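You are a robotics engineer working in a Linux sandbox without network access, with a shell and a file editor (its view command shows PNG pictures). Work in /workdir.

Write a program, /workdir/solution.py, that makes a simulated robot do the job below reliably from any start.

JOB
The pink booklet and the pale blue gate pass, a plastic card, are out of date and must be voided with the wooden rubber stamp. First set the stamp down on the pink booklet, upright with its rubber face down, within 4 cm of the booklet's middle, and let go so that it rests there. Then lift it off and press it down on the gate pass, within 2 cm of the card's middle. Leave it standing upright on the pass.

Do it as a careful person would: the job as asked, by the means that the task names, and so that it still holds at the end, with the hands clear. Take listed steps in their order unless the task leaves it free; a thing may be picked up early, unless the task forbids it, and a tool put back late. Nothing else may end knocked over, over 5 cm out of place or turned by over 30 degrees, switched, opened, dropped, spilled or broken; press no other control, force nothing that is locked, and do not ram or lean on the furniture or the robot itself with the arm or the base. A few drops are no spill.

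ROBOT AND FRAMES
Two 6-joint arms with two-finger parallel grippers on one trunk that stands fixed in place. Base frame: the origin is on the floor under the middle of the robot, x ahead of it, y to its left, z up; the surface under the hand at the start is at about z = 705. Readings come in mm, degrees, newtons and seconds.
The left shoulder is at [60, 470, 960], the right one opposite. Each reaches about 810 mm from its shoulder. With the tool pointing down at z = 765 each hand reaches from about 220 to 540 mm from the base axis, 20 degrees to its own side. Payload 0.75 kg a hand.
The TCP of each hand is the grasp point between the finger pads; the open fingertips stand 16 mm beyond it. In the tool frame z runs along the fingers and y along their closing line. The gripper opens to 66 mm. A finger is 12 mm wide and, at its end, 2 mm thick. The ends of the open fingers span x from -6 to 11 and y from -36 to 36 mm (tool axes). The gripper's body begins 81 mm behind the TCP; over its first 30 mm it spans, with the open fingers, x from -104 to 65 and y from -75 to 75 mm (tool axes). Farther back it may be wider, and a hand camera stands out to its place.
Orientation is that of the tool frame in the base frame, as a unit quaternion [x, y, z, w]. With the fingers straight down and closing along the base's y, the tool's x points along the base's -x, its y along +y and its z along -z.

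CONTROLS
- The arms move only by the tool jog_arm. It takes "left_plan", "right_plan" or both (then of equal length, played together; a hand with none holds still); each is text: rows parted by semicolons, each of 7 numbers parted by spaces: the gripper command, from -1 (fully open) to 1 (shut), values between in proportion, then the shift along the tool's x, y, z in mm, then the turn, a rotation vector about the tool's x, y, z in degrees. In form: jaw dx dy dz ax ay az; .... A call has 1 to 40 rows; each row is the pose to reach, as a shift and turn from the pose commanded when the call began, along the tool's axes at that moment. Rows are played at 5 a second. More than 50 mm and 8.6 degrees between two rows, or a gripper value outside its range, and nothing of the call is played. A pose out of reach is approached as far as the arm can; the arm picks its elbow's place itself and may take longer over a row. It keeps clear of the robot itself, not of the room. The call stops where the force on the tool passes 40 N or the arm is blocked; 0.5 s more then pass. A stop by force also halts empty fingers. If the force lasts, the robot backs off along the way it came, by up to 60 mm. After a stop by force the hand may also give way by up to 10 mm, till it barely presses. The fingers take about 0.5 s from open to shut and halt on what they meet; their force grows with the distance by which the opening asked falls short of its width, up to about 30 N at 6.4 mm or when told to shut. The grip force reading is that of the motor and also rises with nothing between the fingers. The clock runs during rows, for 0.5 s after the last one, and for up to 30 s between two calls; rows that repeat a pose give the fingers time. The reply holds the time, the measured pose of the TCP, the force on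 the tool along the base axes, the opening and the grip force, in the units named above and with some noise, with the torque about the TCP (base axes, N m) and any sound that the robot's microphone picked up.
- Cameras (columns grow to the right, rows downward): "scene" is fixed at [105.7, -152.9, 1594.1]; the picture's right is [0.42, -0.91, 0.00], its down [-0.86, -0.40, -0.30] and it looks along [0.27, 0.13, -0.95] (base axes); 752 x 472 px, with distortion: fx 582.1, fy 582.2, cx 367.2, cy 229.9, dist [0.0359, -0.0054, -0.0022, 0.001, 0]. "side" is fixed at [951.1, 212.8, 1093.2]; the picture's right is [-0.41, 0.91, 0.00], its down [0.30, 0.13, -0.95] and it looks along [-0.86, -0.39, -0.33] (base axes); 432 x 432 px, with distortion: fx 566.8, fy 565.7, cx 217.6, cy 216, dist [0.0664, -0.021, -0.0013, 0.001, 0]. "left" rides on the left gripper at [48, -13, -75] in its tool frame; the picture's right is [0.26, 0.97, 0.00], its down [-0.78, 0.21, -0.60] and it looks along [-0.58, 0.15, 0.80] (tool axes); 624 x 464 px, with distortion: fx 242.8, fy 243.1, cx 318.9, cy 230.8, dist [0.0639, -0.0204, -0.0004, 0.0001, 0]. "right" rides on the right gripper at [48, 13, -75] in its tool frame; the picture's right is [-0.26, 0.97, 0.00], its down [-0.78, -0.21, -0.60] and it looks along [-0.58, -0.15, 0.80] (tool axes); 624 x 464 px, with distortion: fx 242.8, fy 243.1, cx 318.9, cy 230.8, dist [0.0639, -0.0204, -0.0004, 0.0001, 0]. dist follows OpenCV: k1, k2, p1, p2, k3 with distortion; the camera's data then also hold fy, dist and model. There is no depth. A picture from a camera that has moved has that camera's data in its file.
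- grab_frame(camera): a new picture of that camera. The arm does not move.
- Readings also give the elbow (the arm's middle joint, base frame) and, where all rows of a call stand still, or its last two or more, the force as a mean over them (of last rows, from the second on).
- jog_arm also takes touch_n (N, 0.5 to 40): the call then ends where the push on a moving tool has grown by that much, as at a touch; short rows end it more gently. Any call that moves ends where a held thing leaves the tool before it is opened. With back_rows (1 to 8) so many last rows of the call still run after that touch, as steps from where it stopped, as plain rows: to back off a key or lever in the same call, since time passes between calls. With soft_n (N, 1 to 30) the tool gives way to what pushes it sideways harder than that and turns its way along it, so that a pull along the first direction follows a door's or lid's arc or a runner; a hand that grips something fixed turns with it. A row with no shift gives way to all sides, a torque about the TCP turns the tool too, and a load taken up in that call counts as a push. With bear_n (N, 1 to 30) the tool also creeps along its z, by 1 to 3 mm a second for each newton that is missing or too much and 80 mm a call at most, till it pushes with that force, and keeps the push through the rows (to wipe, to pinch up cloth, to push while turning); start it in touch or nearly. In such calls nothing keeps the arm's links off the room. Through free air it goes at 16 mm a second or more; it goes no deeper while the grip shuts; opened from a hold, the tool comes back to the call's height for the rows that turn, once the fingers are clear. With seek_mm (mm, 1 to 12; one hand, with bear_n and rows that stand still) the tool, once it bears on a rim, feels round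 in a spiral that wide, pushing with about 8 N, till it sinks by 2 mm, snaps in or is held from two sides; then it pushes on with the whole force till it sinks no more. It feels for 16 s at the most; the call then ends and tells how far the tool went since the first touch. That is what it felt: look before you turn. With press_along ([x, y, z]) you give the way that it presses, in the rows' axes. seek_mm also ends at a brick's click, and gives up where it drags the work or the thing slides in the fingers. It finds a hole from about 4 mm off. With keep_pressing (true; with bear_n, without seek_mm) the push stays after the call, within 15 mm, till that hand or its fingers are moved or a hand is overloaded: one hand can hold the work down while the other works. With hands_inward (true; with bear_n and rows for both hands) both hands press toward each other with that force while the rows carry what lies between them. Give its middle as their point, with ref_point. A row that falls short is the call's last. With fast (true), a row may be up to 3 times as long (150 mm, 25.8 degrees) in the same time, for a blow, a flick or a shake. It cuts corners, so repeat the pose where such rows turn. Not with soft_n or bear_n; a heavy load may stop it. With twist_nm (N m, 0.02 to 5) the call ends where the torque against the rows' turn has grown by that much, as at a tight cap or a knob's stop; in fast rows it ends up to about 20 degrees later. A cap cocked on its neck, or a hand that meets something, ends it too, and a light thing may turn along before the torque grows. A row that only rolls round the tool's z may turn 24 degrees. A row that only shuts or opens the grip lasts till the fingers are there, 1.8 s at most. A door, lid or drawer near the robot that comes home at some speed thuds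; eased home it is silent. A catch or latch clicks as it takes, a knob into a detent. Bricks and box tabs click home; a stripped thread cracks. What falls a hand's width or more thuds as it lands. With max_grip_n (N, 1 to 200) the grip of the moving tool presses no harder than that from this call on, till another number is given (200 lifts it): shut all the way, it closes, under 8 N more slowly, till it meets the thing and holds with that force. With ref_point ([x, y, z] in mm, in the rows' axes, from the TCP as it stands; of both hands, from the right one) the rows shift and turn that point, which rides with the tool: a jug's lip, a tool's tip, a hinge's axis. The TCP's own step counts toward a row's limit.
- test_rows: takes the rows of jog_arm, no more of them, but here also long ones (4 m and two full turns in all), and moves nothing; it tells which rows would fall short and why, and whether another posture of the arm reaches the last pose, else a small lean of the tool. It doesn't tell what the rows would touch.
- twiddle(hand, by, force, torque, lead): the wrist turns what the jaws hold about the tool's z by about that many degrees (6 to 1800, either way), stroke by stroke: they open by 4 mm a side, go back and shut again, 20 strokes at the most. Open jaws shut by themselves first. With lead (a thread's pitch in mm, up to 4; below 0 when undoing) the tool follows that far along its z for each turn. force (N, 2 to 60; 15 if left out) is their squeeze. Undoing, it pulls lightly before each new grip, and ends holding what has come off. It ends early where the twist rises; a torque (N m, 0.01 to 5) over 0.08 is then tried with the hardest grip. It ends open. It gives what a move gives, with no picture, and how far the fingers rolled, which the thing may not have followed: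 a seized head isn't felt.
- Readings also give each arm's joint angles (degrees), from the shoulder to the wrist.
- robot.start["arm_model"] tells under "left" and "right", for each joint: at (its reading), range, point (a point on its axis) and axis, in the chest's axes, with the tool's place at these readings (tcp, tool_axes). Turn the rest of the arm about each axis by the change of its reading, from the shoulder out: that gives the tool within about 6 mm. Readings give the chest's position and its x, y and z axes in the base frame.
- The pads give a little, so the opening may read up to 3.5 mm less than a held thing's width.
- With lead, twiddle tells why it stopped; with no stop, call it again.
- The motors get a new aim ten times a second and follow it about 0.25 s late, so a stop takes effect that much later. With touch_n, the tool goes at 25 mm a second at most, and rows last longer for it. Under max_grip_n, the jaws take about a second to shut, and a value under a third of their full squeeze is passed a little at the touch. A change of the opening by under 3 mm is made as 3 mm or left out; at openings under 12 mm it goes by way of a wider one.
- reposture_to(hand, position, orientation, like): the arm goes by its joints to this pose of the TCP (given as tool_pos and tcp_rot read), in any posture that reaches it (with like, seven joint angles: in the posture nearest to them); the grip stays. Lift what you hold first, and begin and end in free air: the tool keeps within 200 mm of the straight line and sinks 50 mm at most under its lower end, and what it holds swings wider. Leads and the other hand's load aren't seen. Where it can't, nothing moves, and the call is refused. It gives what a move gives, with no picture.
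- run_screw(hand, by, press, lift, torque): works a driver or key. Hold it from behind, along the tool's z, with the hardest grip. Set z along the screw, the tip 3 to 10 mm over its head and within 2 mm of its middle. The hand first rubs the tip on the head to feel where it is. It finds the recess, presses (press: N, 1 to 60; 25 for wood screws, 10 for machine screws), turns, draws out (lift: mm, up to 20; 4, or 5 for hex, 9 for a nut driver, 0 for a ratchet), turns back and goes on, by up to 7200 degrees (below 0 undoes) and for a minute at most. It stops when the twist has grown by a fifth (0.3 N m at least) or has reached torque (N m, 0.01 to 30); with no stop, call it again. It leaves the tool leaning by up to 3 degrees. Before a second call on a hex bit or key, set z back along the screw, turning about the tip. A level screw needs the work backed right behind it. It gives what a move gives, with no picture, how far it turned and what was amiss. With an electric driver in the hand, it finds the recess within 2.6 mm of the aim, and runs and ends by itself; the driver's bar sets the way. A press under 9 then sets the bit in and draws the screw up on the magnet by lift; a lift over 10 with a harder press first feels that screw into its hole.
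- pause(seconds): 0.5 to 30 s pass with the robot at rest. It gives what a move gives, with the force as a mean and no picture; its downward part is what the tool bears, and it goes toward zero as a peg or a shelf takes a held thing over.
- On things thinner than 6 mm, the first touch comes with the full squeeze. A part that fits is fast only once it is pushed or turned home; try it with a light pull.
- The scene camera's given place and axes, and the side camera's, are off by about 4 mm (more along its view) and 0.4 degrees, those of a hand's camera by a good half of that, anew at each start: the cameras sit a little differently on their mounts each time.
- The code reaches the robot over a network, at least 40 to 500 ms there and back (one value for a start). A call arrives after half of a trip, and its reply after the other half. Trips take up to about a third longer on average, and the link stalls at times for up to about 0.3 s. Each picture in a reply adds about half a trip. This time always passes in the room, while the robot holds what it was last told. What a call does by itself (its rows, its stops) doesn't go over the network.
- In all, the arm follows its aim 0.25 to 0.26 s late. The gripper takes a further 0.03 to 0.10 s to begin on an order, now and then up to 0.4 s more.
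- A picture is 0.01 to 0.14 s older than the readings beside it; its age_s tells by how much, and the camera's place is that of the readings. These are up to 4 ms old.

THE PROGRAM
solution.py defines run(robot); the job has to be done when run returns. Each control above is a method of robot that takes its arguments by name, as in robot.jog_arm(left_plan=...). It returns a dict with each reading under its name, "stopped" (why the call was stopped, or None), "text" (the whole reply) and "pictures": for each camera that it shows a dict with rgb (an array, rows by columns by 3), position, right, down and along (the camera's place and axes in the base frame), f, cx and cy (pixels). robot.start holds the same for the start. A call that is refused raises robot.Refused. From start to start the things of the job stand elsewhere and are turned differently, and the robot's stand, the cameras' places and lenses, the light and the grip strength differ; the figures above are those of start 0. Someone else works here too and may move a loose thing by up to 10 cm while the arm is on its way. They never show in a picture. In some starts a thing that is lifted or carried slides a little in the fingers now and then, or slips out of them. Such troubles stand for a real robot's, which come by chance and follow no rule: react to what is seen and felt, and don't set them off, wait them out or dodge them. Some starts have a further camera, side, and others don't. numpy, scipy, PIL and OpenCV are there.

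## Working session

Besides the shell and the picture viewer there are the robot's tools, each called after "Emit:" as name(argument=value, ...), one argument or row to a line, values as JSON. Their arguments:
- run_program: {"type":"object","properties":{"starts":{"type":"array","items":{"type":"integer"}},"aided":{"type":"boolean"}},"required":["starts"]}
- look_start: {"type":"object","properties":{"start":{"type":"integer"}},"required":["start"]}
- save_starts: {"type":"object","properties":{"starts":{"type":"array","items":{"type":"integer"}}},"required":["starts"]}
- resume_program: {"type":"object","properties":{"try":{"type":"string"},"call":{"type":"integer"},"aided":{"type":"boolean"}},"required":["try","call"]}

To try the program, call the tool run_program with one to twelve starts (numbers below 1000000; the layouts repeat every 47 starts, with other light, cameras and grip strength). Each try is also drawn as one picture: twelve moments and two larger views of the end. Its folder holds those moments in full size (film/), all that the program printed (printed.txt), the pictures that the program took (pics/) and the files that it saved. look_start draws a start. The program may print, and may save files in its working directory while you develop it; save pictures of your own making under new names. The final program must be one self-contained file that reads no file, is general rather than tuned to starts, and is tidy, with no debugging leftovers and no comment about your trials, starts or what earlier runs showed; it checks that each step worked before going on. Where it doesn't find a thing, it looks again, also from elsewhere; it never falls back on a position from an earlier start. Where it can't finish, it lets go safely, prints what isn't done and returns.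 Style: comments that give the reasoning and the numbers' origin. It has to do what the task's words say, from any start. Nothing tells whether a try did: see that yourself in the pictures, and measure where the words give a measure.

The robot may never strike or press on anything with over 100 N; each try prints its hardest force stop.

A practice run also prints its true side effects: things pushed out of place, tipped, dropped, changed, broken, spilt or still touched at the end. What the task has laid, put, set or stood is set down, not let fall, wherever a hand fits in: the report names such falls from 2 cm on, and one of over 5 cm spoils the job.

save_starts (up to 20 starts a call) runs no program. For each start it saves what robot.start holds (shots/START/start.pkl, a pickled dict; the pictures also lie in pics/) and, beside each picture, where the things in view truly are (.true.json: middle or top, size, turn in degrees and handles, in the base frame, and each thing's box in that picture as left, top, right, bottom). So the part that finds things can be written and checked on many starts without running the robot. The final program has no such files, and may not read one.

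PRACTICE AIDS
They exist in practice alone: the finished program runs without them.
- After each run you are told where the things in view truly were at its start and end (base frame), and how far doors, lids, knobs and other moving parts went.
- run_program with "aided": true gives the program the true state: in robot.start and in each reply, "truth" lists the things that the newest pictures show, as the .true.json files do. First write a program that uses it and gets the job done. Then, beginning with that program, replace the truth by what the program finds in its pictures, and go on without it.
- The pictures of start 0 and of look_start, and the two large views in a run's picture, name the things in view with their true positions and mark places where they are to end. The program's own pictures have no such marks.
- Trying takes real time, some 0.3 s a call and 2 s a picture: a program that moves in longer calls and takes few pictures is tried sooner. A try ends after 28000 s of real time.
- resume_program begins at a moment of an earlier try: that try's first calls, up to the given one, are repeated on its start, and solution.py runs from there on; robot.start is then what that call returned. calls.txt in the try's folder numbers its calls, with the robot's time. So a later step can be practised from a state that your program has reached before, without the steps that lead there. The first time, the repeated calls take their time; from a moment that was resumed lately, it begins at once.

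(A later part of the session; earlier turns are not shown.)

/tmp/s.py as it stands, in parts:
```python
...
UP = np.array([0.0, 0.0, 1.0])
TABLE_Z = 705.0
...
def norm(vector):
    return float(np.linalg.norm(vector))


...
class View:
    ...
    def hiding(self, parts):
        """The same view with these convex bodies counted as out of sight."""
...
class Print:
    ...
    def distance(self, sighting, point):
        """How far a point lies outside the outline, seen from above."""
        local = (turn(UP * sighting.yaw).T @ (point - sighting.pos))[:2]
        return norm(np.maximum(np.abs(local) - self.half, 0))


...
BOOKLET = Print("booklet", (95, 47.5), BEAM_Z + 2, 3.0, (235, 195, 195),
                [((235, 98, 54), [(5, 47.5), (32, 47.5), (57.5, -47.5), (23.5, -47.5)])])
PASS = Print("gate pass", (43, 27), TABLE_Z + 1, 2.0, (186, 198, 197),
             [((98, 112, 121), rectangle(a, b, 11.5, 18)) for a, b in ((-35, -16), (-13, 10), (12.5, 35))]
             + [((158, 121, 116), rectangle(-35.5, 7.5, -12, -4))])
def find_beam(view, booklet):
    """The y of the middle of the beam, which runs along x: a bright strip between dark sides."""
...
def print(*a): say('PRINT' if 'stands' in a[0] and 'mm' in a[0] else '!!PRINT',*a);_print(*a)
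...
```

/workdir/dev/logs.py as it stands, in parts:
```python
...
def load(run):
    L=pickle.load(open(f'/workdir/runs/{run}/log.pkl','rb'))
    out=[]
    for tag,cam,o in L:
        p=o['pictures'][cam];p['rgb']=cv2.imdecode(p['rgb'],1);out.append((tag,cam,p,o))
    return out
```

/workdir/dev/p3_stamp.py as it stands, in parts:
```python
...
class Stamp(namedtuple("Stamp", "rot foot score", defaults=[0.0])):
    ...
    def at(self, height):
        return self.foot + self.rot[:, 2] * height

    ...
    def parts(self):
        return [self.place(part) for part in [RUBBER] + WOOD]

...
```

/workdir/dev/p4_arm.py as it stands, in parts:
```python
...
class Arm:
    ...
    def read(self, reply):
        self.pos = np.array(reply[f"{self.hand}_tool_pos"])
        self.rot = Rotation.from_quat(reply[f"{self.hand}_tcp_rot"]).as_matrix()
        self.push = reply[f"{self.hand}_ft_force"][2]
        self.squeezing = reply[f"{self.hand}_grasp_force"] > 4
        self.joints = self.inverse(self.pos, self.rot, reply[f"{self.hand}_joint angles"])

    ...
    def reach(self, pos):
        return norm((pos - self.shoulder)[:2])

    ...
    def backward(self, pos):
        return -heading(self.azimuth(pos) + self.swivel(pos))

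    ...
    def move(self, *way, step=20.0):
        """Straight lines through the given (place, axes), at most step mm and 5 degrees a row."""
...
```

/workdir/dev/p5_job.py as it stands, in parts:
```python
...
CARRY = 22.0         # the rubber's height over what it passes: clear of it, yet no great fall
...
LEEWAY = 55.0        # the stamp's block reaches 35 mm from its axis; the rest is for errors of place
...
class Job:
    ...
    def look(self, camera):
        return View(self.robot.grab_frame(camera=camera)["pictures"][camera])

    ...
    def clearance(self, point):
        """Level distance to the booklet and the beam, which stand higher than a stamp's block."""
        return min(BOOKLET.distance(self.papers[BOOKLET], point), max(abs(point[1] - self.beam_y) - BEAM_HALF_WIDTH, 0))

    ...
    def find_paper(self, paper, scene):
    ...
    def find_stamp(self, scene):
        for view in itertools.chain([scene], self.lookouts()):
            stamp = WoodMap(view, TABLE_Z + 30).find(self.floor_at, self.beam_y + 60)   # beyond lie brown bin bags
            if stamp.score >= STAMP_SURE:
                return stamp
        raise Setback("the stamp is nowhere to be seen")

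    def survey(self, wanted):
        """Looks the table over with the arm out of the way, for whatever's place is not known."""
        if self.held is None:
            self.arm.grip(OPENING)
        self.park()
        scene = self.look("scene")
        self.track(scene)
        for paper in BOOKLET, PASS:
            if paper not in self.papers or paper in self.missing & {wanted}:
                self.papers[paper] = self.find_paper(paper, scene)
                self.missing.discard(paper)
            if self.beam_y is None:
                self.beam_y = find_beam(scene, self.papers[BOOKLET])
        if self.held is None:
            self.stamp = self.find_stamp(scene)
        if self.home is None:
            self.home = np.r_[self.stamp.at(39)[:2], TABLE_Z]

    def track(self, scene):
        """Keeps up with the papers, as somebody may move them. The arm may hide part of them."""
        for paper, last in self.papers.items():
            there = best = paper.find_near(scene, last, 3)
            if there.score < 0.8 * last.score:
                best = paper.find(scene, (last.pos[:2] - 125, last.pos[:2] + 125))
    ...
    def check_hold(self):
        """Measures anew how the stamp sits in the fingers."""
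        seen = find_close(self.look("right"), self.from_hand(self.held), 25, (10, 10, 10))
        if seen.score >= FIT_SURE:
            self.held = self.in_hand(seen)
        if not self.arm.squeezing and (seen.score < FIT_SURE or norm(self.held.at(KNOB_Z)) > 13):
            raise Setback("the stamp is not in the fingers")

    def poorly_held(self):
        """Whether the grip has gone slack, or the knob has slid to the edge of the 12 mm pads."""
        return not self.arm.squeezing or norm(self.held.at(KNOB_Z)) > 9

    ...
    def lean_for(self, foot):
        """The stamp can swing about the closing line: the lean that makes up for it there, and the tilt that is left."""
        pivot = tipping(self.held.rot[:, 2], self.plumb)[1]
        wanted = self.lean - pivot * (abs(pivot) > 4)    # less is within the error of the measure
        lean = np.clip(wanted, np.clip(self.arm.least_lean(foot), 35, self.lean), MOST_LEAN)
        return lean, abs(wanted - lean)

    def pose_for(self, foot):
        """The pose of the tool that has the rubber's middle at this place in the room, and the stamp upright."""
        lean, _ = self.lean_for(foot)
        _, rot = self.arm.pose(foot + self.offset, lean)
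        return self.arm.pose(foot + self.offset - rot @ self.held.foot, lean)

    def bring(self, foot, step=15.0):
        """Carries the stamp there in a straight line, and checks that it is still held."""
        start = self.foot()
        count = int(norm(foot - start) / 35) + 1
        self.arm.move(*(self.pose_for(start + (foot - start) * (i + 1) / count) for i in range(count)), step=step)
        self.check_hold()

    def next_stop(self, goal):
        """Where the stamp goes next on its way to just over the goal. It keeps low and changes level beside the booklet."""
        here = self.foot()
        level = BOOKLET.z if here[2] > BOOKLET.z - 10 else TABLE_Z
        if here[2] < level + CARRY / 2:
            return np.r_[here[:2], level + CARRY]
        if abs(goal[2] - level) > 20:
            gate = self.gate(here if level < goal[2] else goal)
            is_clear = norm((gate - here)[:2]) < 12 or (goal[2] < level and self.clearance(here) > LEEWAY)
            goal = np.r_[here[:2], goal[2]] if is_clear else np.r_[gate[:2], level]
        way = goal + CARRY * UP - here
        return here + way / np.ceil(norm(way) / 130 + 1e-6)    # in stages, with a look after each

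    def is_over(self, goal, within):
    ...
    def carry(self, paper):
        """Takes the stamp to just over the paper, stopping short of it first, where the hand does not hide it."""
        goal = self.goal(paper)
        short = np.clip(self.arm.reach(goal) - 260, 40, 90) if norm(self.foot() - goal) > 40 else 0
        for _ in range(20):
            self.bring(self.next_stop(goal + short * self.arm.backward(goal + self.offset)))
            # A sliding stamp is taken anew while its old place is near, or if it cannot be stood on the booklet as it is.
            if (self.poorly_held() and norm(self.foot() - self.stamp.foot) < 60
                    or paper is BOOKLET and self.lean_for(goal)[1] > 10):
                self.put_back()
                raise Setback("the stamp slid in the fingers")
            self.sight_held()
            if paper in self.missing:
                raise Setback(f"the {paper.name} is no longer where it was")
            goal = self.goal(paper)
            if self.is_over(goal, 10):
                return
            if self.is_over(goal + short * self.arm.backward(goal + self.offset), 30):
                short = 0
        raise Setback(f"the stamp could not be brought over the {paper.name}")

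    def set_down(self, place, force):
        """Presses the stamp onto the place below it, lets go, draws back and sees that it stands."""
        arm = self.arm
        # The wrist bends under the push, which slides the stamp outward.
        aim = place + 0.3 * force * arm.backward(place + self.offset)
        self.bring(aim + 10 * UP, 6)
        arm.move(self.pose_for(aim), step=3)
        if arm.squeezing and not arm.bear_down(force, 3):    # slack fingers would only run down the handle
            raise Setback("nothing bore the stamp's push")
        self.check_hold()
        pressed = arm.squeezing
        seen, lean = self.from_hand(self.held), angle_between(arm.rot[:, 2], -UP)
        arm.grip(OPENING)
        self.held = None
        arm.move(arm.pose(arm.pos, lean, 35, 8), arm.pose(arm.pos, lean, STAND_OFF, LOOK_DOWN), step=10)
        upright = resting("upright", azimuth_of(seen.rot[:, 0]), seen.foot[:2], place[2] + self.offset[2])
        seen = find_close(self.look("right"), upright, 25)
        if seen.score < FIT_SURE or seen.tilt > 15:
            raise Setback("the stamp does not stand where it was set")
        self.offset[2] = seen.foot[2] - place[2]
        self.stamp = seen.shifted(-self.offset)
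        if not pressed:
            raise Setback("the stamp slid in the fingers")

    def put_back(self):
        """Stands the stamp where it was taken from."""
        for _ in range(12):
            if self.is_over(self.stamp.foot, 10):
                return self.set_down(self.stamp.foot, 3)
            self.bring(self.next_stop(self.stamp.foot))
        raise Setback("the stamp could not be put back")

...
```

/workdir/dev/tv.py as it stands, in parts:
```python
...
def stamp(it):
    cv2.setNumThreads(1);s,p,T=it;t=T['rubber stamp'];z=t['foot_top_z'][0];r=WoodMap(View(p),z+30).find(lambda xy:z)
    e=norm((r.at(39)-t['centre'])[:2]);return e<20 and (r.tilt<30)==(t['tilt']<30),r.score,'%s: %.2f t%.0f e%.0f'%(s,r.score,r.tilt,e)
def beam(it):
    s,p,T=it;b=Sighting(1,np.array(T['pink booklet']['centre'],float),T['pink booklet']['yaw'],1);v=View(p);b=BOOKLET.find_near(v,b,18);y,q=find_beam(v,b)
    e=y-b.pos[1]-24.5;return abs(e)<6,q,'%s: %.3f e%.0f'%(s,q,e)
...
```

```bash
cd /workdir/runs/026_start202; python3 - <<'E'
import cv2,numpy as np,json
names=['053_scene','061_right','065_right','067_right','068_scene','074_scene']
ims=[]
for n in names:
    im=cv2.imread(f'pics/{n}.png')
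    if 'scene' in n:
        im=cv2.resize(im[80:330,200:536],(624,464),interpolation=cv2.INTER_CUBIC)
    else: im=im[::-1,::-1].copy()
    cv2.putText(im,n,(4,18),0,.6,(255,255,0),2);ims.append(im)
cv2.imwrite('/workdir/dev/m2.png',np.vstack([np.hstack(ims[:3]),np.hstack(ims[3:])]))
for n in names:
    j=json.load(open(f'pics/{n}.json'));print(n,j)
E
cat calls.txt | head -5; cat printed.txt | head
```

```text
053_scene {'position': [-74.1, -56.8, 1887.7], 'right': [0.0854, -0.9963, 0.0], 'down': [-0.9547, -0.0818, -0.2861], 'along': [0.2851, 0.0244, -0.9582], 'f': 642.8, 'cx': 367.2, 'cy': 229.9, 'fy': 642.8, 'dist': [0.0359, -0.0054, -0.0022, 0.001, 0], 'model': 'radial', 'age_s': 0.031}
061_right {'position': [308.6, 45.2, 801.5], 'right': [-0.7991, 0.558, 0.2235], 'down': [0.1244, -0.2101, 0.9697], 'along': [0.588, 0.8028, 0.0985], 'f': 242.8, 'cx': 318.9, 'cy': 230.8, 'fy': 243.1, 'dist': [0.0639, -0.0204, -0.0004, 0.0001, 0], 'model': 'radial', 'age_s': 0.038}
065_right {'position': [315.0, 47.7, 807.5], 'right': [-0.7962, 0.563, 0.2214], 'down': [0.1192, -0.2128, 0.9698], 'along': [0.5932, 0.7985, 0.1024], 'f': 242.8, 'cx': 318.9, 'cy': 230.8, 'fy': 243.1, 'dist': [0.0639, -0.0204, -0.0004, 0.0001, 0], 'model': 'radial', 'age_s': 0.018}
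067_right {'position': [313.7, 46.3, 826.3], 'right': [-0.8005, 0.5575, 0.22], 'down': [0.1251, -0.2035, 0.9711], 'along': [0.5862, 0.8049, 0.0931], 'f': 242.8, 'cx': 318.9, 'cy': 230.8, 'fy': 243.1, 'dist': [0.0639, -0.0204, -0.0004, 0.0001, 0], 'model': 'radial', 'age_s': 0.047}
068_scene {'position': [-74.1, -56.8, 1887.7], 'right': [0.0854, -0.9963, 0.0], 'down': [-0.9547, -0.0818, -0.2861], 'along': [0.2851, 0.0244, -0.9582], 'f': 642.8, 'cx': 367.2, 'cy': 229.9, 'fy': 642.8, 'dist': [0.0359, -0.0054, -0.0022, 0.001, 0], 'model': 'radial', 'age_s': 0.029}
074_scene {'position': [-74.1, -56.8, 1887.7], 'right': [0.0854, -0.9963, 0.0], 'down': [-0.9547, -0.0818, -0.2861], 'along': [0.2851, 0.0244, -0.9582], 'f': 642.8, 'cx': 367.2, 'cy': 229.9, 'fy': 642.8, 'dist': [0.0359, -0.0054, -0.0022, 0.001, 0], 'model': 'radial', 'age_s': 0.042}
1 7.4 s jog_arm
2 9.2 s jog_arm
3 12.2 s reposture_to
4 12.6 s grab_frame
5 17.0 s reposture_to
The stamp stands 16 mm from the middle of the booklet.
Trying again: the right arm was stopped: stopped in row 6 (right hand): the held thing left the tool; the commanded pose is now the measured one.
Trying again: the gate pass is nowhere to be seen.
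Trying again: the gate pass is nowhere to be seen.
Trying again: the gate pass is nowhere to be seen.
Trying again: the gate pass is nowhere to be seen.
Trying again: the gate pass is nowhere to be seen.
Trying again: the gate pass is nowhere to be seen.
Trying again: the gate pass is nowhere to be seen.
Trying again: the gate pass is nowhere to be seen.
```

View /workdir/dev/m2.png

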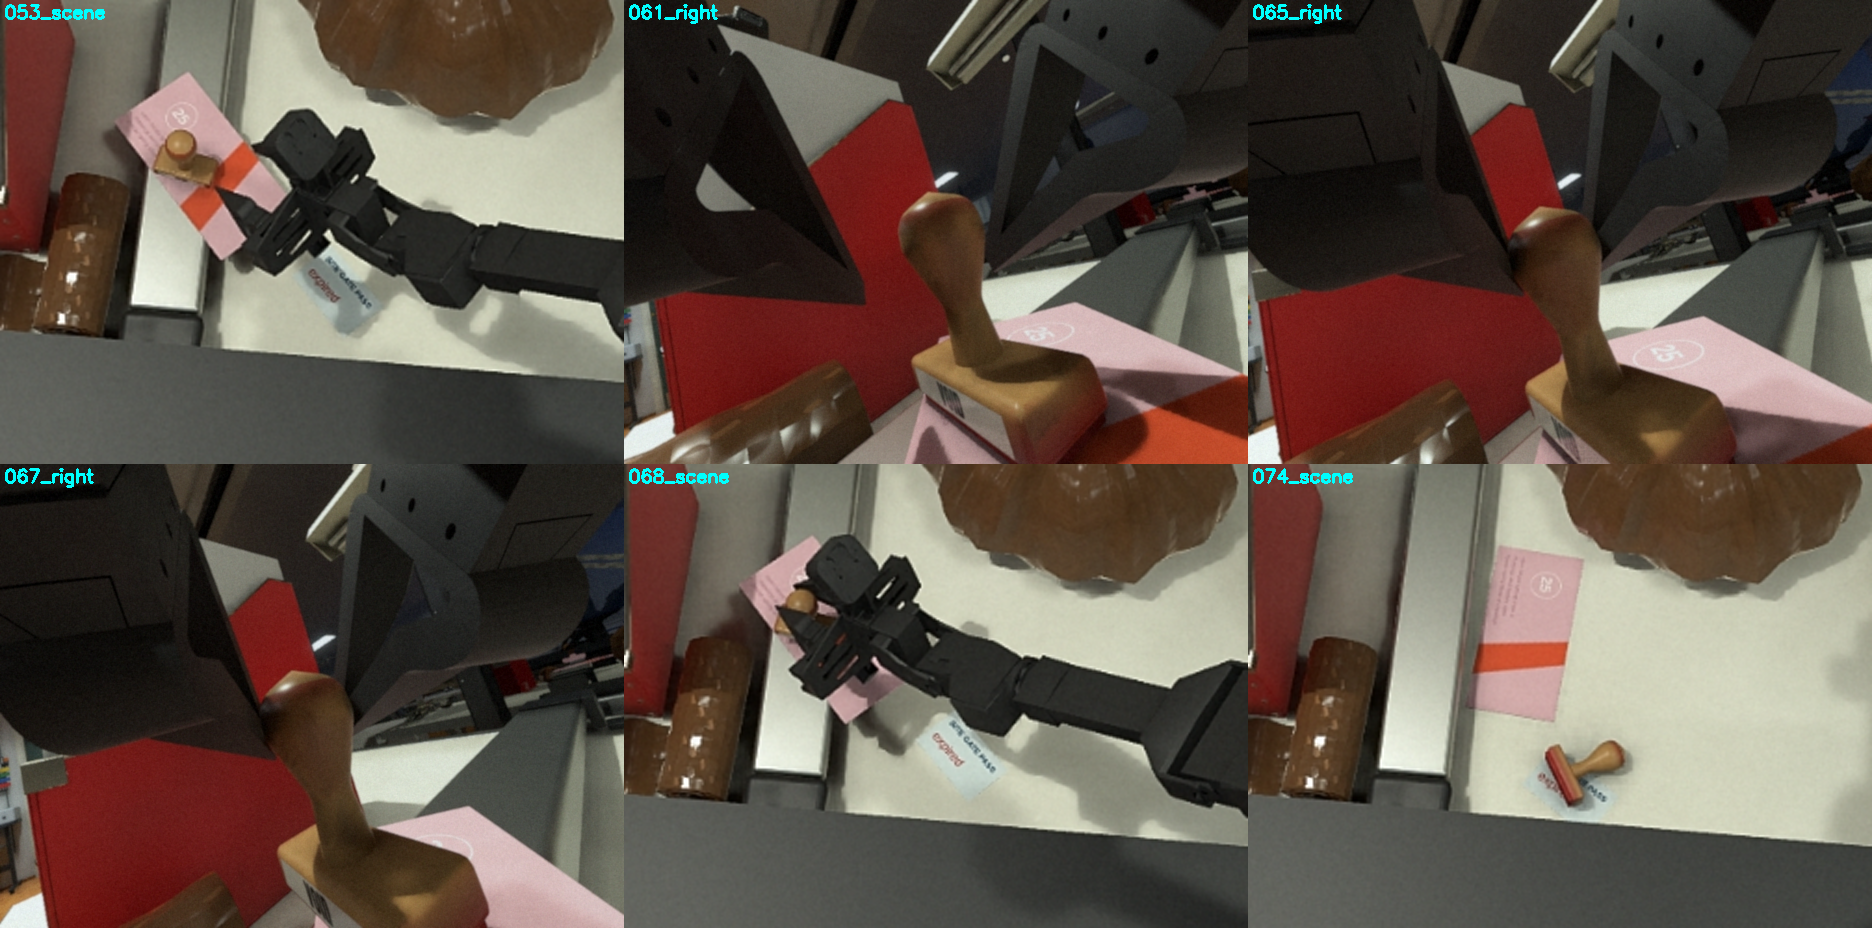

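```bash
cd /workdir; cp solution.py dev/final_v1.py; cat dev/mk.sh; cat dev/tr.sh; cat dev/sm.sh; ls dev; cat dev/dbg*.py 2>/dev/null | head -120; cat dev/logs.py
```

```text
#!/bin/bash
cd /workdir/dev; cat p1_geom.py p2_view.py p3_stamp.py p4_arm.py p5_job.py > ../solution.py
[ "$1" = final ] || cat dbg.py >> ../solution.py
python3 -c "exec(open('/workdir/solution.py').read())" && wc -l ../solution.py
#!/bin/bash
sed "s/\.0\b//g; s/  */ /g; s/\[ /[/g; s/, /,/g" /workdir/runs/$1/trace.txt | grep -v "find#.*booklet.*zzz" | cut -c1-${2:-170}
#!/bin/bash
for d in /workdir/runs/$1*; do echo "== $(basename $d) $(grep -c . $d/trace.txt)"; grep -E '!!|MISS |Error' $d/trace.txt | grep -v 'PRINT Done' | sed "s/\.0\b//g; s/  */ /g; s/\[ /[/g; s/, /,/g; s/!!//" | cut -c1-150 | head -${2:-14} | tr '\n' ';'; echo; done
aided1.py
aided2.py
camfit.py
dbg.py
fake_gate.py
fake_move.py
fake_topple.py
fc.py
final_v1.py
kin.py
km.py
logs.py
m1.png
m2.png
mk.sh
mont.py
motion.py
p1_geom.py
p2_view.py
p3_stamp.py
p4_arm.py
p4_old.txt
p5_job.py
p5_old.txt
p5_v2.txt
probe.py
probe2.py
rect.py
sh.py
sm.sh
t3.py
t4.py
tex.npz
tr.sh
truth.py
tune2.py
tv.py
vis0.py
vis1.py
vis2.py
vis3.py


# ======== debug wrapper (development only)
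import pickle,traceback
_run=run;LOG=[];TXT=[];T={};ST={'t':0}
def say(*a): TXT.append(' '.join(str(np.round(x).astype(int)).replace('  ',' ') if isinstance(x,np.ndarray) else ('%.2f'%x if isinstance(x,float) else str(x)) for x in a))
NAMES={'rubber stamp':'S','pink booklet':'B','expired gate pass':'C'}
class Spy:
    def __init__(s,r): s.r=r;s.start=r.start;s.Refused=r.Refused;s.last=r.start;s.upd(r.start)
    def upd(s,o):
        for t in o.get('truth',[]):
            n=NAMES.get(t['name'])
            if n:
                if n in T and n!='S' and norm(np.subtract(T[n]['centre'],t['centre']))>6: say('  !!MOVED',n,T[n]['centre'],t['centre'],T[n]['yaw'],t['yaw'],t['tilt'])
                T[n]=t
    def __getattr__(s,n):
        def f(**k):
            o=getattr(s.r,n)(**k);s.upd(o)
            if n=='grab_frame':
                c=k['camera'];p=dict(o['pictures'][c]);p['rgb']=cv2.imencode('.png',p['rgb'])[1]
                LOG.append((f"{len(LOG)}",c,{'pictures':{c:p},'T':dict(T),'reading':{a:b for a,b in s.last.items() if a not in('truth','pictures')}}))
            elif n!='test_rows':
                s.last=o;h='left' if 'left_plan' in k else 'right'
                extra=[l for l in o['text'].split('\n') if not l.startswith(('left_','right_','chest','clock','stopped','truth')) and 'joints allow' not in l and l.strip()]
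                say(' ',n[:3]+('B' if 'bear_n' in k else ''),'t%.0f'%o['clock'],np.array(o[h+'_tool_pos']),'F',np.array(o[h+'_ft_force']),'g',o[h+'_finger_gap'],'%.0f'%o[h+'_grasp_force'],'j',np.array(o[h+'_joint angles'][4:]),o['stopped'] or '',*(['!!']+extra if extra or o['stopped'] else []))
            return o
        return f
def tfoot():
    if 'S' not in T: return np.zeros(3)
    t=T['S'];return np.array(t['centre'])+(np.array(t['centre'])-t['handles'][0])*39/22
def tknob(): return np.array(T['S']['handles'][0]) if 'S' in T else np.zeros(3)
def wrap(obj,name,post,pre=None):
    f=getattr(obj,name) if obj else globals()[name]
    def g(*a,**k):
        if pre: pre(*a,**k)
        r=f(*a,**k)
        if post: post(r,*a,**k)
        return r
    setattr(obj,name,g) if obj else globals().__setitem__(name,g)
def terr(p,n): return p-T[n]['centre'] if n in T else ''
wrap(None,'find_close',lambda r,v,g,*a:say('   close#%d'%(len(LOG)-1),r.score,'tilt %.0f'%r.tilt,'d',r.at(61)-g.at(61),'err',r.at(61)-tknob(),'inhand',(r.at(61)-JOB.arm.pos)@JOB.arm.rot,'T',T.get('S',{}).get('centre'),T.get('S',{}).get('tilt')))
wrap(Job,'see_stamp',lambda r,s,v,g:say('   see#%d'%(len(LOG)-1),*((r.score,'d',r.foot-g.foot,'err',terr(r.at(39),'S')) if r else ('NONE',))))
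wrap(Print,'find',lambda r,s,v,*a:say('   find#%d'%(len(LOG)-1),s.name[0],r.score,'v%.1f'%r.in_sight,'err',terr(r.pos,'B' if s is BOOKLET else 'C')))
wrap(WoodMap,'find',lambda r,*a:say('   findS#%d'%(len(LOG)-1),r.score,'tilt %.0f'%r.tilt,r.at(39),'err',terr(r.at(39),'S')))
def _pre(s,v): ST['p']=dict(s.papers)
def _post(r,s,v):
    for p in s.papers:
        if norm(s.papers[p].pos-ST['p'][p].pos)>6: say('   !!TRACKED',p.name,s.papers[p].pos-ST['p'][p].pos)
    if s.missing: say('   !!MISSING',[p.name for p in s.missing])
wrap(Job,'track',_post,_pre)
wrap(Job,'miss',lambda r,s,p:say('MISS',p.name,r,'true',terr(tfoot(),'B' if p is BOOKLET else 'C'),'tilt',T.get('S',{}).get('tilt')))
for _n in('survey','pick_up','carry','set_down','stand_up','lay_ready'):
    if hasattr(Job,_n): wrap(Job,_n,None,lambda s,*a,_n=_n:say(_n.upper(),'offset',s.offset))
def _hold(s):
    now=np.r_[s.held.at(61),tipping(s.held.rot[:,2],s.plumb)]
    if (angle_between(s.held.rot[:,2],s.plumb)>6 or s.poorly_held()) and norm(now-ST.get('h',0))>4: ST['h']=now;say('   !!HOLD',now,s.arm.squeezing)
wrap(Job,'check_hold',lambda r,s:_hold(s))
wrap(Job,'__init__',lambda r,s,*a:globals().__setitem__('JOB',s))
_print=print
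def print(*a): say('PRINT' if 'stands' in a[0] and 'mm' in a[0] else '!!PRINT',*a);_print(*a)
def run(robot):
    try: _run(Spy(robot))
    except Exception: say(traceback.format_exc());raise
    finally:
        pickle.dump(LOG,open('log.pkl','wb'));open('trace.txt','w').write('\n'.join(TXT)+'\n')
import pickle,cv2,numpy as np
def load(run):
    L=pickle.load(open(f'/workdir/runs/{run}/log.pkl','rb'))
    out=[]
    for tag,cam,o in L:
        p=o['pictures'][cam];p['rgb']=cv2.imdecode(p['rgb'],1);out.append((tag,cam,p,o))
    return out
```

```bash
cd /workdir; dev/mk.sh
```

```text
1040 ../solution.py
```

Emit:
run_program(
  starts=[202],
  aided=true,
)

```text
start 202: the program ran to its end; ended at 254 s after 150 calls; force stops 0; side effects: stamp tipped; pink leaflet was pushed out of place; stamp was dropped, not set down; stamp was not pressed home; picture: runs/027_start202/film.png
truly, at the start (base frame, mm): rubber stamp middle [326.0, -170.0, 744.0], turned -90.0 degrees; pink booklet middle [388.0, 84.0, 756.0], turned -138.0 degrees; expired gate pass middle [279.0, -63.0, 706.0], turned -136.0 degrees; sketch book middle [418.0, 262.0, 883.0], turned -91.0 degrees; garden catalogue middle [425.0, 276.0, 868.0], turned -91.0 degrees; rural architecture book middle [424.0, 290.0, 860.0], turned -91.0 degrees; stove catalogue middle [428.0, 303.0, 858.0], turned -91.0 degrees; bin bag roll middle [282.0, 198.0, 738.0], turned -93.0 degrees; ironwork catalogue middle [431.0, 314.0, 855.0], turned -91.0 degrees; magazine file middle [418.0, 303.0, 862.0], turned -91.0 degrees; roof light catalogue middle [433.0, 326.0, 853.0], turned -91.0 degrees; stair catalogue middle [426.0, 338.0, 860.0], turned -91.0 degrees; filled bin bag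 middle [615.0, -165.0, 781.0]; casement catalogue middle [431.0, 346.0, 858.0], turned -91.0 degrees; drafting machine beam middle [588.0, 108.0, 740.0], slid to 0.0 (shut -420.0, open 20.0); drafting tape middle [530.0, -415.0, 714.0], turned -90.0 degrees
truly, at the end (base frame, mm): rubber stamp middle [274.0, -47.0, 722.0], turned -68.0 degrees; pink booklet middle [420.0, 1.0, 706.0], turned -175.0 degrees; expired gate pass middle [278.0, -63.0, 706.0], turned -137.0 degrees; drafting tape middle [530.0, -415.0, 714.0], turned -90.0 degrees; eraser middle [510.0, -485.0, 711.0], turned -20.0 degrees; stair catalogue middle [426.0, 338.0, 860.0], turned -91.0 degrees; casement catalogue middle [431.0, 346.0, 858.0], turned -91.0 degrees; roof light catalogue middle [433.0, 326.0, 853.0], turned -91.0 degrees; sketch book middle [418.0, 262.0, 883.0], turned -91.0 degrees; ironwork catalogue middle [431.0, 314.0, 855.0], turned -91.0 degrees; stove catalogue middle [428.0, 303.0, 858.0], turned -91.0 degrees; filled bin bag middle [615.0, -165.0, 781.0]; rural architecture book middle [424.0, 290.0, 860.0], turned -91.0 degrees; garden catalogue middle [425.0, 276.0, 868.0], turned -91.0 degrees; clutch pencil middle [540.0, -570.0, 710.0], turned 2.0 degrees; magazine file middle [418.0, 303.0, 862.0], turned -91.0 degrees
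truly, parts that move: drafting machine beam slides from -420 (shut) to 20 (open) mm: 0 at the start, -0.1 to 0 on the way, -0 at the end; folded drafting arm protractor head turns from -45 (shut) to 45 (open) degrees: -0 at the start, -0 to -0 on the way, -0 at the end; calculator clear key slides from 0 (shut) to 3 (open) mm: -0 at the start, -0 to -0 on the way, -0 at the end; calculator one key slides from 0 (shut) to 3 (open) mm: -0 at the start, -0 to -0 on the way, -0 at the end; calculator four key slides from 0 (shut) to 3 (open) mm: -0 at the start, -0 to -0 on the way, -0 at the end; calculator zero key slides from 0 (shut) to 3 (open) mm: -0 at the start, -0 to -0 on the way, -0 at the end; calculator two key slides from 0 (shut) to 3 (open) mm: -0 at the start, -0 to -0 on the way, -0 at the end; calculator seven key slides from 0 (shut) to 3 (open) mm: -0 at the start, -0 to -0 on the way, -0 at the end
The stamp stands 15 mm from the middle of the booklet.
Trying again: the right arm was stopped: stopped in row 5 (right hand): the held thing left the tool; the commanded pose is now the measured one.
Trying again: the gate pass is nowhere to be seen.
Trying again: the gate pass is nowhere to be seen.
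Trying again: the gate pass is nowhere to be seen.
Trying again: the gate pass is nowhere to be seen.
Trying again: the gate pass is nowhere to be seen.
Trying again: the gate pass is nowhere to be seen.
Trying again: the gate pass is nowhere to be seen.
Trying again: the gate pass is nowhere to be seen.
Trying again: the gate pass is nowhere to be seen.
Not stamped: the gate pass, as the stamp could not be set on the gate pass.
```

```bash
cd /workdir; dev/tr.sh 027_start202 220 | awk '/MISS booklet/{f=1} f' | head -40; grep -l "left the tool" runs/*/trace.txt runs/*/printed.txt 2>/dev/null
```

```text
MISS booklet 15.23 true [-11 12 1] tilt 0
PRINT The stamp stands 15 mm from the middle of the booklet.
PICK_UP offset [-2 2 -11]
 rep t79 [328 36 919] F [-7 -13 2] g 54.20 0 j [0 -8 0] 
 jog t82 [326 38 847] F [-7 -10 5] g 54.20 0 j [0 -19 0] 
 close#21 0.63 tilt 3 d [-5 5 0] err [-20 11 -11] inhand [-7 6 89] T [378,100,796] 0
 jog t86 [338 76 806] F [-5 -12 7] g 54.20 0 j [0 -20 0] 
 jog t87 [338 76 806] F [0 -4 -9] g 54.20 0 j [1 -19 -1] 
 close#22 0.63 tilt 3 d [1 3 1] err [-19 14 -11] inhand [-23 -1 36] T [378,100,796] 0
 jog t90 [357 116 799] F [-8 -16 6] g 54.20 0 j [0 -12 0] 
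 jog t92 [358 114 799] F [7 16 -10] g 54.20 0 j [-1 -13 1] 
 jog t93 [359 117 806] F [0 -2 -9] g 54.20 0 j [-1 -13 1] 
 close#23 0.58 tilt 4 d [6 0 2] err [-13 14 -9] inhand [-3 -6 -1] T [378,100,796] 0
 jog t95 [364 116 801] F [-7 -15 7] g 54.20 0 j [0 -12 0] 
 jog t97 [363 113 800] F [9 16 -10] g 54.20 0 j [0 -13 0] 
 jog t98 [365 115 805] F [0 -1 -8] g 54.20 0 j [1 -12 -1] 
 jog t100 [366 115 807] F [3 3 -2] g 26.40 16 j [3 -12 -2] 
 close#24 0.54 tilt 4 d [0 0 1] err [-13 14 -9] inhand [-2 1 -3] T [378,100,797] 1
CARRY offset [0 10 -9]
 jog t102 [363 113 823] F [9 16 -10] g 26.40 16 j [0 -11 0] 
 close#25 0.55 tilt 5 d [0 0 0] err [-13 13 -9] inhand [-1 1 -3] T [374,98,812] 1
 see#26 0.63 d [-2 2 0] err [-13 4 0]
 find#26 b 0.36 v0.3 err [-13 6 1]
 jog t106 [334 36 825] F [7 13 -9] g 26.40 16 j [-19 -24 13] 
 close#27 0.54 tilt 4 d [0 -1 0] err [-13 12 -9] inhand [-1 1 -3] T [346,22,816] 2
 see#28 0.62 d [2 4 0] err [-11 6 -1]
 find#28 g 0.49 v0.2 err [59 -20 0]
 !!MOVED B [389,88,756] [420,1,706] -138.00 -175.00 0
 jog t111 [315 -17 829] F [1 0 1] g 21.20 0 j [-35 -33 19] stopped in row 5 (right hand): the held thing left the tool; the commanded pose is now the measured one !!
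!!PRINT Trying again: the right arm was stopped: stopped in row 5 (right hand): the held thing left the tool; the commanded pose is now the measured one.
SURVEY offset [0 6 -9]
 jog t113 [314 -17 829] F [-1 -1 0] g 54.20 0 j [-35 -33 20] 
 jog t115 [314 -16 902] F [0 -2 -10] g 54.20 0 j [-50 -25 36] 
 rep t117 [438 -436 912] F [13 1 -8] g 54.20 0 j [0 -15 0] 
 find#29 b 0.66 v1 err [-32 6 51]
 find#29 g 0.32 v0.9 err [-72 80 0]
 !!TRACKED booklet [10 -86 0]
 !!MISSING ['gate pass']
 find#29 g 0.35 v1 err [25 -419 0]
 rep t122 [316 -93 924] F [-8 -13 -2] g 54.20 0 j [0 53 0] 
runs/015_start108/trace.txt
runs/016_start113/trace.txt
runs/021_start119/trace.txt
runs/021_start120/trace.txt
runs/022_start123/trace.txt
runs/024_start130/trace.txt
runs/027_start202/trace.txt
runs/015_start108/printed.txt
runs/016_start113/printed.txt
runs/021_start119/printed.txt
runs/021_start120/printed.txt
runs/022_start123/printed.txt
runs/024_start130/printed.txt
runs/026_start202/printed.txt
runs/027_start202/printed.txt
```

```bash
cd /workdir; for r in 015_start108 016_start113 022_start123; do echo "=== $r"; dev/tr.sh $r 170 | grep -B12 -A8 "left the tool" | grep -v "find#" | head -34; done
```

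```text
=== 015_start108
PRINT The stamp stands 24 mm from the middle of the booklet.
PICK_UP offset [-13 15 -7]
 close#31 0.67 tilt 3 d [-8 -3 -3] err [-18 8 -10] inhand [12 1 90] T [377,107,796] 0
 jog t91 [341 78 821] F [-5 -12 7] g 54.20 0 j [0 -19 0] 
 close#32 0.65 tilt 4 d [0 3 1] err [-18 11 -9] inhand [-11 2 44] T [377,107,796] 0
 jog t93 [358 117 806] F [-7 -15 6] g 54.20 0 j [-1 -12 1] 
 close#33 0.61 tilt 4 d [4 0 2] err [-13 11 -7] inhand [-6 -5 0] T [377,107,796] 0
 jog t94 [363 118 814] F [0 -2 -9] g 54.20 0 j [1 -11 -1] 
 jog t96 [365 118 815] F [-1 -2 -3] g 28.40 32 j [2 -11 -2] 
 close#34 0.56 tilt 5 d [2 -1 0] err [-13 11 -8] inhand [4 -1 1] T [379,106,797] 1
CARRY offset [-15 10 -7]
 !!MOVED B [390,90,756] [382,90,756] -138.00 -139.00 0
 jog t98 [364 116 838] F [1 1 0] g 0.00 23 j [1 -8 -1] stopped in row 3 (right hand): the held thing left the tool; the commanded pose is now the measured one !!
!!PRINT Trying again: the right arm was stopped: stopped in row 3 (right hand): the held thing left the tool; the commanded pose is now the measured one.
 jog t99 [364 116 838] F [2 2 -1] g 53.80 0 j [1 -8 -2] 
SURVEY offset [-15 10 -7]
 jog t101 [362 118 906] F [-1 0 -9] g 53.80 0 j [1 -1 -1] 
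 rep t103 [438 -436 910] F [13 3 -5] g 53.80 0 j [-1 -15 0] 
 findS#35 0.77 tilt 0 [376 106 796] err [2 -4 0]
PICK_UP offset [-15 10 -7]
 rep t106 [326 46 923] F [-6 -13 3] g 53.80 0 j [1 -7 -2] 
=== 016_start113
 jog t58 [416 60 818] F [-9 -13 5] g 54.00 0 j [-1 -15 1] 
 close#22 0.61 tilt 3 d [3 0 1] err [-6 5 0] inhand [-1 -5 0] T [427,53,796] 0
 jog t59 [422 59 820] F [-9 -13 5] g 54.00 0 j [2 -15 -2] 
 jog t60 [423 59 820] F [-9 -12 5] g 28.80 33 j [1 -14 -1] 
 close#23 0.57 tilt 4 d [1 0 0] err [-7 6 0] inhand [2 1 -1] T [428,52,796] 0
CARRY offset [2 1 0]
 jog t62 [424 59 842] F [10 14 -11] g 19.90 0 j [0 -12 0] 
 close#24 0.54 tilt 9 d [0 3 -20] err [-7 8 2] inhand [19 2 11] T [430,53,796] 0
 !!HOLD [19 2 11] piv [-3 4 6] gap 19.90
 see#25 NONE
 jog t64 [426 57 844] F [3 2 0] g 0.00 26 j [1 -11 -2] stopped in row 1 (right hand): the held thing left the tool; the commanded pose is now the measured one !!
!!PRINT Trying again: the right arm was stopped: stopped in row 1 (right hand): the held thing left the tool; the commanded pose is now the measured one.
 !!MOVED B [441,30,756] [463,14,756] -138.00 -137.00 0
 jog t66 [426 58 845] F [0 -2 -1] g 53.80 0 j [1 -11 -1] 
SURVEY offset [2 1 0]
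 jog t67 [426 59 906] F [-1 -2 -9] g 53.80 0 j [-2 -4 2] 
 rep t69 [438 -436 909] F [13 3 -6] g 53.80 0 j [-2 -14 1] 
 !!TRACKED booklet [25 -17 0]
=== 022_start123
 jog t77 [426 104 850] F [-7 -11 6] g 54.00 0 j [-1 -12 1] 
 close#29 0.70 tilt 4 d [-5 1 -1] err [-13 15 -6] inhand [3 3 84] T [476,155,796] 0
 jog t80 [438 135 804] F [-11 -17 7] g 54.00 0 j [-1 -10 1] 
 jog t81 [440 138 810] F [-1 1 -8] g 54.00 0 j [0 -10 0] 
 jog t82 [441 136 817] F [11 18 -10] g 54.00 0 j [0 -10 0] 
 close#30 0.64 tilt 5 d [1 1 0] err [-12 15 -6] inhand [-12 -1 39] T [476,155,796] 0
 jog t84 [465 169 802] F [-16 -24 7] g 54.00 0 j [0 1 0] 
 jog t85 [465 174 810] F [0 -2 -8] g 54.00 0 j [0 1 0] 
 close#31 0.59 tilt 5 d [4 -1 1] err [-8 14 -5] inhand [-1 -6 -3] T [476,155,796] 0
 jog t87 [465 175 813] F [11 16 -3] g 26.00 9 j [0 1 0] 
 close#32 0.57 tilt 6 d [-5 3 0] err [-7 14 -6] inhand [1 -1 -3] T [472,158,797] 2
CARRY offset [-3 20 -5]
 jog t89 [463 173 830] F [-4 -8 1] g 23.00 0 j [-2 3 2] stopped in row 2 (right hand): the held thing left the tool; the commanded pose is now the measured one !!
!!PRINT Trying again: the right arm was stopped: stopped in row 2 (right hand): the held thing left the tool; the commanded pose is now the measured one.
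 jog t90 [463 173 831] F [-4 -9 2] g 54.00 0 j [-2 3 2] 
SURVEY offset [-3 20 -5]
 jog t92 [462 173 906] F [-1 -1 -8] g 54.00 0 j [2 9 -2] 
 rep t95 [437 -436 909] F [13 1 -5] g 54.00 0 j [-1 -14 1] 
 findS#33 0.79 tilt 0 [466 153 796] err [-6 -4 0]
PICK_UP offset [-3 20 -5]
 rep t98 [423 106 922] F [-10 -15 1] g 54.00 0 j [0 -4 0] 
 jog t100 [421 106 849] F [-8 -14 6] g 54.00 0 j [0 -12 0] 
```

```bash
cd /workdir; ls runs | tr '\n' ' '; echo; grep -c "slid in the fingers" runs/*/printed.txt | grep -v ":0"; cat dev/fake_gate.py dev/fake_topple.py
```

```text
004_start10 005_start10 005_start3 006_start10 006_start29 007_start10 007_start26 007_start4 007_start5 008_start26 009_start40 010_start4 010_start40 011_start1 011_start11 011_start15 011_start26 011_start33 011_start35 012_start100 012_start101 012_start102 012_start103 012_start106 012_start107 012_start108 012_start74 013_start74 014_start103 015_start103 015_start107 015_start108 015_start74 016_start108 016_start109 016_start110 016_start111 016_start112 016_start113 016_start114 016_start115 017_start108 017_start111 017_start113 018_start116 018_start117 018_start118 018_start119 019_start116 019_start117 019_start118 020_start118 021_start116 021_start117 021_start119 021_start120 021_start121 022_start121 022_start122 022_start123 022_start124 022_start125 022_start126 023_start129 023_start151 023_start170 023_start176 024_start130 024_start131 024_start132 024_start133 025_start134 025_start135 025_start136 025_start137 026_start200 026_start201 026_start202 026_start203 026_start204 026_start205 026_start206 026_start207 026_start208 026_start209 026_start210 026_start211 027_start202 
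runs/026_start203/printed.txt:1

_sh=Job.sight_held
def _fake_sh(s):
    _sh(s)
    if not ST.get('faked') and s.foot()[2]>765 and s.clearance(s.foot())>30:
        ST['faked']=1
        a=s.arm
        a.move((a.pos,turn(a.rot[:,2]*np.random.RandomState(int(abs(s.stamp.foot[0])*7)%1000).uniform(-25,25))@a.rot))
        a.grip(36);say('!!FAKE dropped');a.grip(HOLD)
Job.sight_held=_fake_sh

_carry=Job.carry
def _fake_carry(s,paper):
    if not ST.get('faked'):
        ST['faked']=1
        rs=np.random.RandomState(int(abs(s.stamp.foot[0])*7)%1000)
        goal=s.goal(paper)
        s.bring(s.next_stop(goal))
        if rs.rand()<0.7: s.bring(s.next_stop(goal)); 
        a=s.arm
        a.move((a.pos+20*UP,a.rot))
        r=turn(a.rot[:,2]*rs.uniform(-60,60))@a.rot
        r=turn(r[:,1]*rs.choice([0,20]))@r
        a.move((a.pos,r))
        a.grip(OPENING); a.move((a.pos+60*UP,a.rot))
        say('!!FAKE dropped')
        s.check_hold()
    return _carry(s,paper)
Job.carry=_fake_carry
```

```bash
cd /workdir/dev; cp p5_job.py p5_v3.txt; python3 - <<'E'
s=open('p5_job.py').read()
def rep(a,b):
    global s
    assert s.count(a)==1,a
    s=s.replace(a,b)
rep('''        scene = self.look("scene")
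        self.track(scene)
        for paper in BOOKLET, PASS:
            if paper not in self.papers or paper in self.missing & {wanted}:
                self.papers[paper] = self.find_paper(paper, scene)
                self.missing.discard(paper)
            if self.beam_y is None:
                self.beam_y = find_beam(scene, self.papers[BOOKLET])
        if self.held is None:
            self.stamp = self.find_stamp(scene)
        if self.home is None:
            self.home = np.r_[self.stamp.at(39)[:2], TABLE_Z]
''','''        scene = self.look("scene")
        if BOOKLET not in self.papers:
            self.papers[BOOKLET] = self.find_paper(BOOKLET, scene)
            self.beam_y = find_beam(scene, self.papers[BOOKLET])
        if self.held is None:
            self.stamp = self.find_stamp(scene)
            scene = scene.hiding(self.stamp.parts())
        if self.home is None:
            self.home = np.r_[self.stamp.at(39)[:2], TABLE_Z]
        self.track(scene)
        if PASS not in self.papers:
            self.papers[PASS] = self.find_paper(PASS, scene)
        # A paper that the stamp may be covering is looked for once that has been picked up.
        covered = self.held is None and wanted.distance(self.papers[wanted], self.stamp.at(39)) < 35
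        if wanted in self.missing and not covered:
            self.papers[wanted] = self.find_paper(wanted, scene)
            self.missing.discard(wanted)
''')
rep('''    def bring(self, foot, step=15.0):
        """Carries the stamp there in a straight line, and checks that it is still held."""
        start = self.foot()
        count = int(norm(foot - start) / 35) + 1
        self.arm.move(*(self.pose_for(start + (foot - start) * (i + 1) / count) for i in range(count)), step=step)
        self.check_hold()

    def next_stop(self, goal):
        """Where the stamp goes next on its way to just over the goal. It keeps low and changes level beside the booklet."""
        here = self.foot()
        level = BOOKLET.z if here[2] > BOOKLET.z - 10 else TABLE_Z
        if here[2] < level + CARRY / 2:
            return np.r_[here[:2], level + CARRY]
        if abs(goal[2] - level) > 20:
            gate = self.gate(here if level < goal[2] else goal)
            is_clear = norm((gate - here)[:2]) < 12 or (goal[2] < level and self.clearance(here) > LEEWAY)
            goal = np.r_[here[:2], goal[2]] if is_clear else np.r_[gate[:2], level]
        way = goal + CARRY * UP - here
        return here + way / np.ceil(norm(way) / 130 + 1e-6)    # in stages, with a look after each
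''','''    def bring(self, *way, step=15.0):
        """Carries the stamp through these places in straight lines, and checks that it is still held."""
        feet = [foot for start, end in zip((self.foot(), *way), way)
                for foot in np.linspace(start, end, int(norm(end - start) / 35) + 2)[1:]]
        self.arm.move(*map(self.pose_for, feet), step=step)
        self.check_hold()

    def level(self):
        return BOOKLET.z if self.foot()[2] > BOOKLET.z - 10 else TABLE_Z

    def next_stretch(self, goal):
        """Where the stamp goes next on its way to just over the goal.

        It keeps low, and changes level beside the booklet. It doesn't stop high up there, nor over the booklet's overhang:
        a fall would topple the one or tip the other off the beam.
        """
        here, level = self.foot(), self.level()
        if here[2] < level + CARRY / 2:
            return [np.r_[here[:2], level + CARRY]]
        if goal[2] < level - 20:
            gate = here if self.clearance(here) > LEEWAY else self.gate(goal)
            return [np.r_[gate[:2], z + CARRY] for z in (level, goal[2])]
        if goal[2] > level + 20:
            gate = self.gate(here)
            if norm((gate - here)[:2]) < 12:
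                return [np.r_[xy[:2], goal[2] + CARRY] for xy in (here, goal)]
            goal = np.r_[gate[:2], level]
        way = goal + CARRY * UP - here
        return [here + way / np.ceil(norm(way) / 130 + 1e-6)]    # in stages, with a look after each
''')
rep('''        """Takes the stamp to just over the paper, stopping short of it first, where the hand does not hide it."""
        goal = self.goal(paper)
        short = np.clip(self.arm.reach(goal) - 260, 40, 90) if norm(self.foot() - goal) > 40 else 0
        for _ in range(20):
            self.bring(self.next_stop(goal + short * self.arm.backward(goal + self.offset)))
            # A sliding stamp is taken anew while its old place is near, or if it cannot be stood on the booklet as it is.
            if (self.poorly_held() and norm(self.foot() - self.stamp.foot) < 60
                    or paper is BOOKLET and self.lean_for(goal)[1] > 10):
''','''        """Takes the stamp to just over the paper. It stops short of the pass first, where the hand does not hide that."""
        goal = self.goal(paper)
        short = np.clip(self.arm.reach(goal) - 260, 40, 90) if paper is PASS and norm(self.foot() - goal) > 40 else 0
        for _ in range(20):
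            self.bring(*self.next_stretch(goal + short * self.arm.backward(goal + self.offset)))
            # A sliding stamp is taken anew before it changes level, or if it cannot be stood on the booklet as it is.
            if (self.poorly_held() and abs(self.level() - goal[2]) > 20
                    or paper is BOOKLET and self.lean_for(goal)[1] > 10):
''')
rep('self.bring(aim + 10 * UP, 6)','self.bring(aim + 10 * UP, step=6)')
rep('self.bring(self.next_stop(self.stamp.foot))','self.bring(*self.next_stretch(self.stamp.foot))')
open('p5_job.py','w').write(s)
E
grep -n "next_stop" *.py; ./mk.sh
```

```text
fake_topple.py:8:        s.bring(s.next_stop(goal))
fake_topple.py:9:        if rs.rand()<0.7: s.bring(s.next_stop(goal)); 
final_v1.py:846:    def next_stop(self, goal):
final_v1.py:868:            self.bring(self.next_stop(goal + short * self.arm.backward(goal + self.offset)))
final_v1.py:913:            self.bring(self.next_stop(self.stamp.foot))
1055 ../solution.py
```

```bash
cd /workdir/dev; python3 - <<'E'
s=open('p5_job.py').read()
a='''            # A sliding stamp is taken anew before it changes level, or if it cannot be stood on the booklet as it is.
            if (self.poorly_held() and abs(self.level() - goal[2]) > 20
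                    or paper is BOOKLET and self.lean_for(goal)[1] > 10):
'''
b='''            # A sliding stamp is taken anew while the way back is easy, or if it cannot be stood on the booklet as it is.
            early = abs(self.level() - goal[2]) > 20 or norm(self.foot() - self.stamp.foot) < 60
            if self.poorly_held() and early or paper is BOOKLET and self.lean_for(goal)[1] > 10:
'''
assert a in s
open('p5_job.py','w').write(s.replace(a,b))
E
./mk.sh
```

```text
1055 ../solution.py
```

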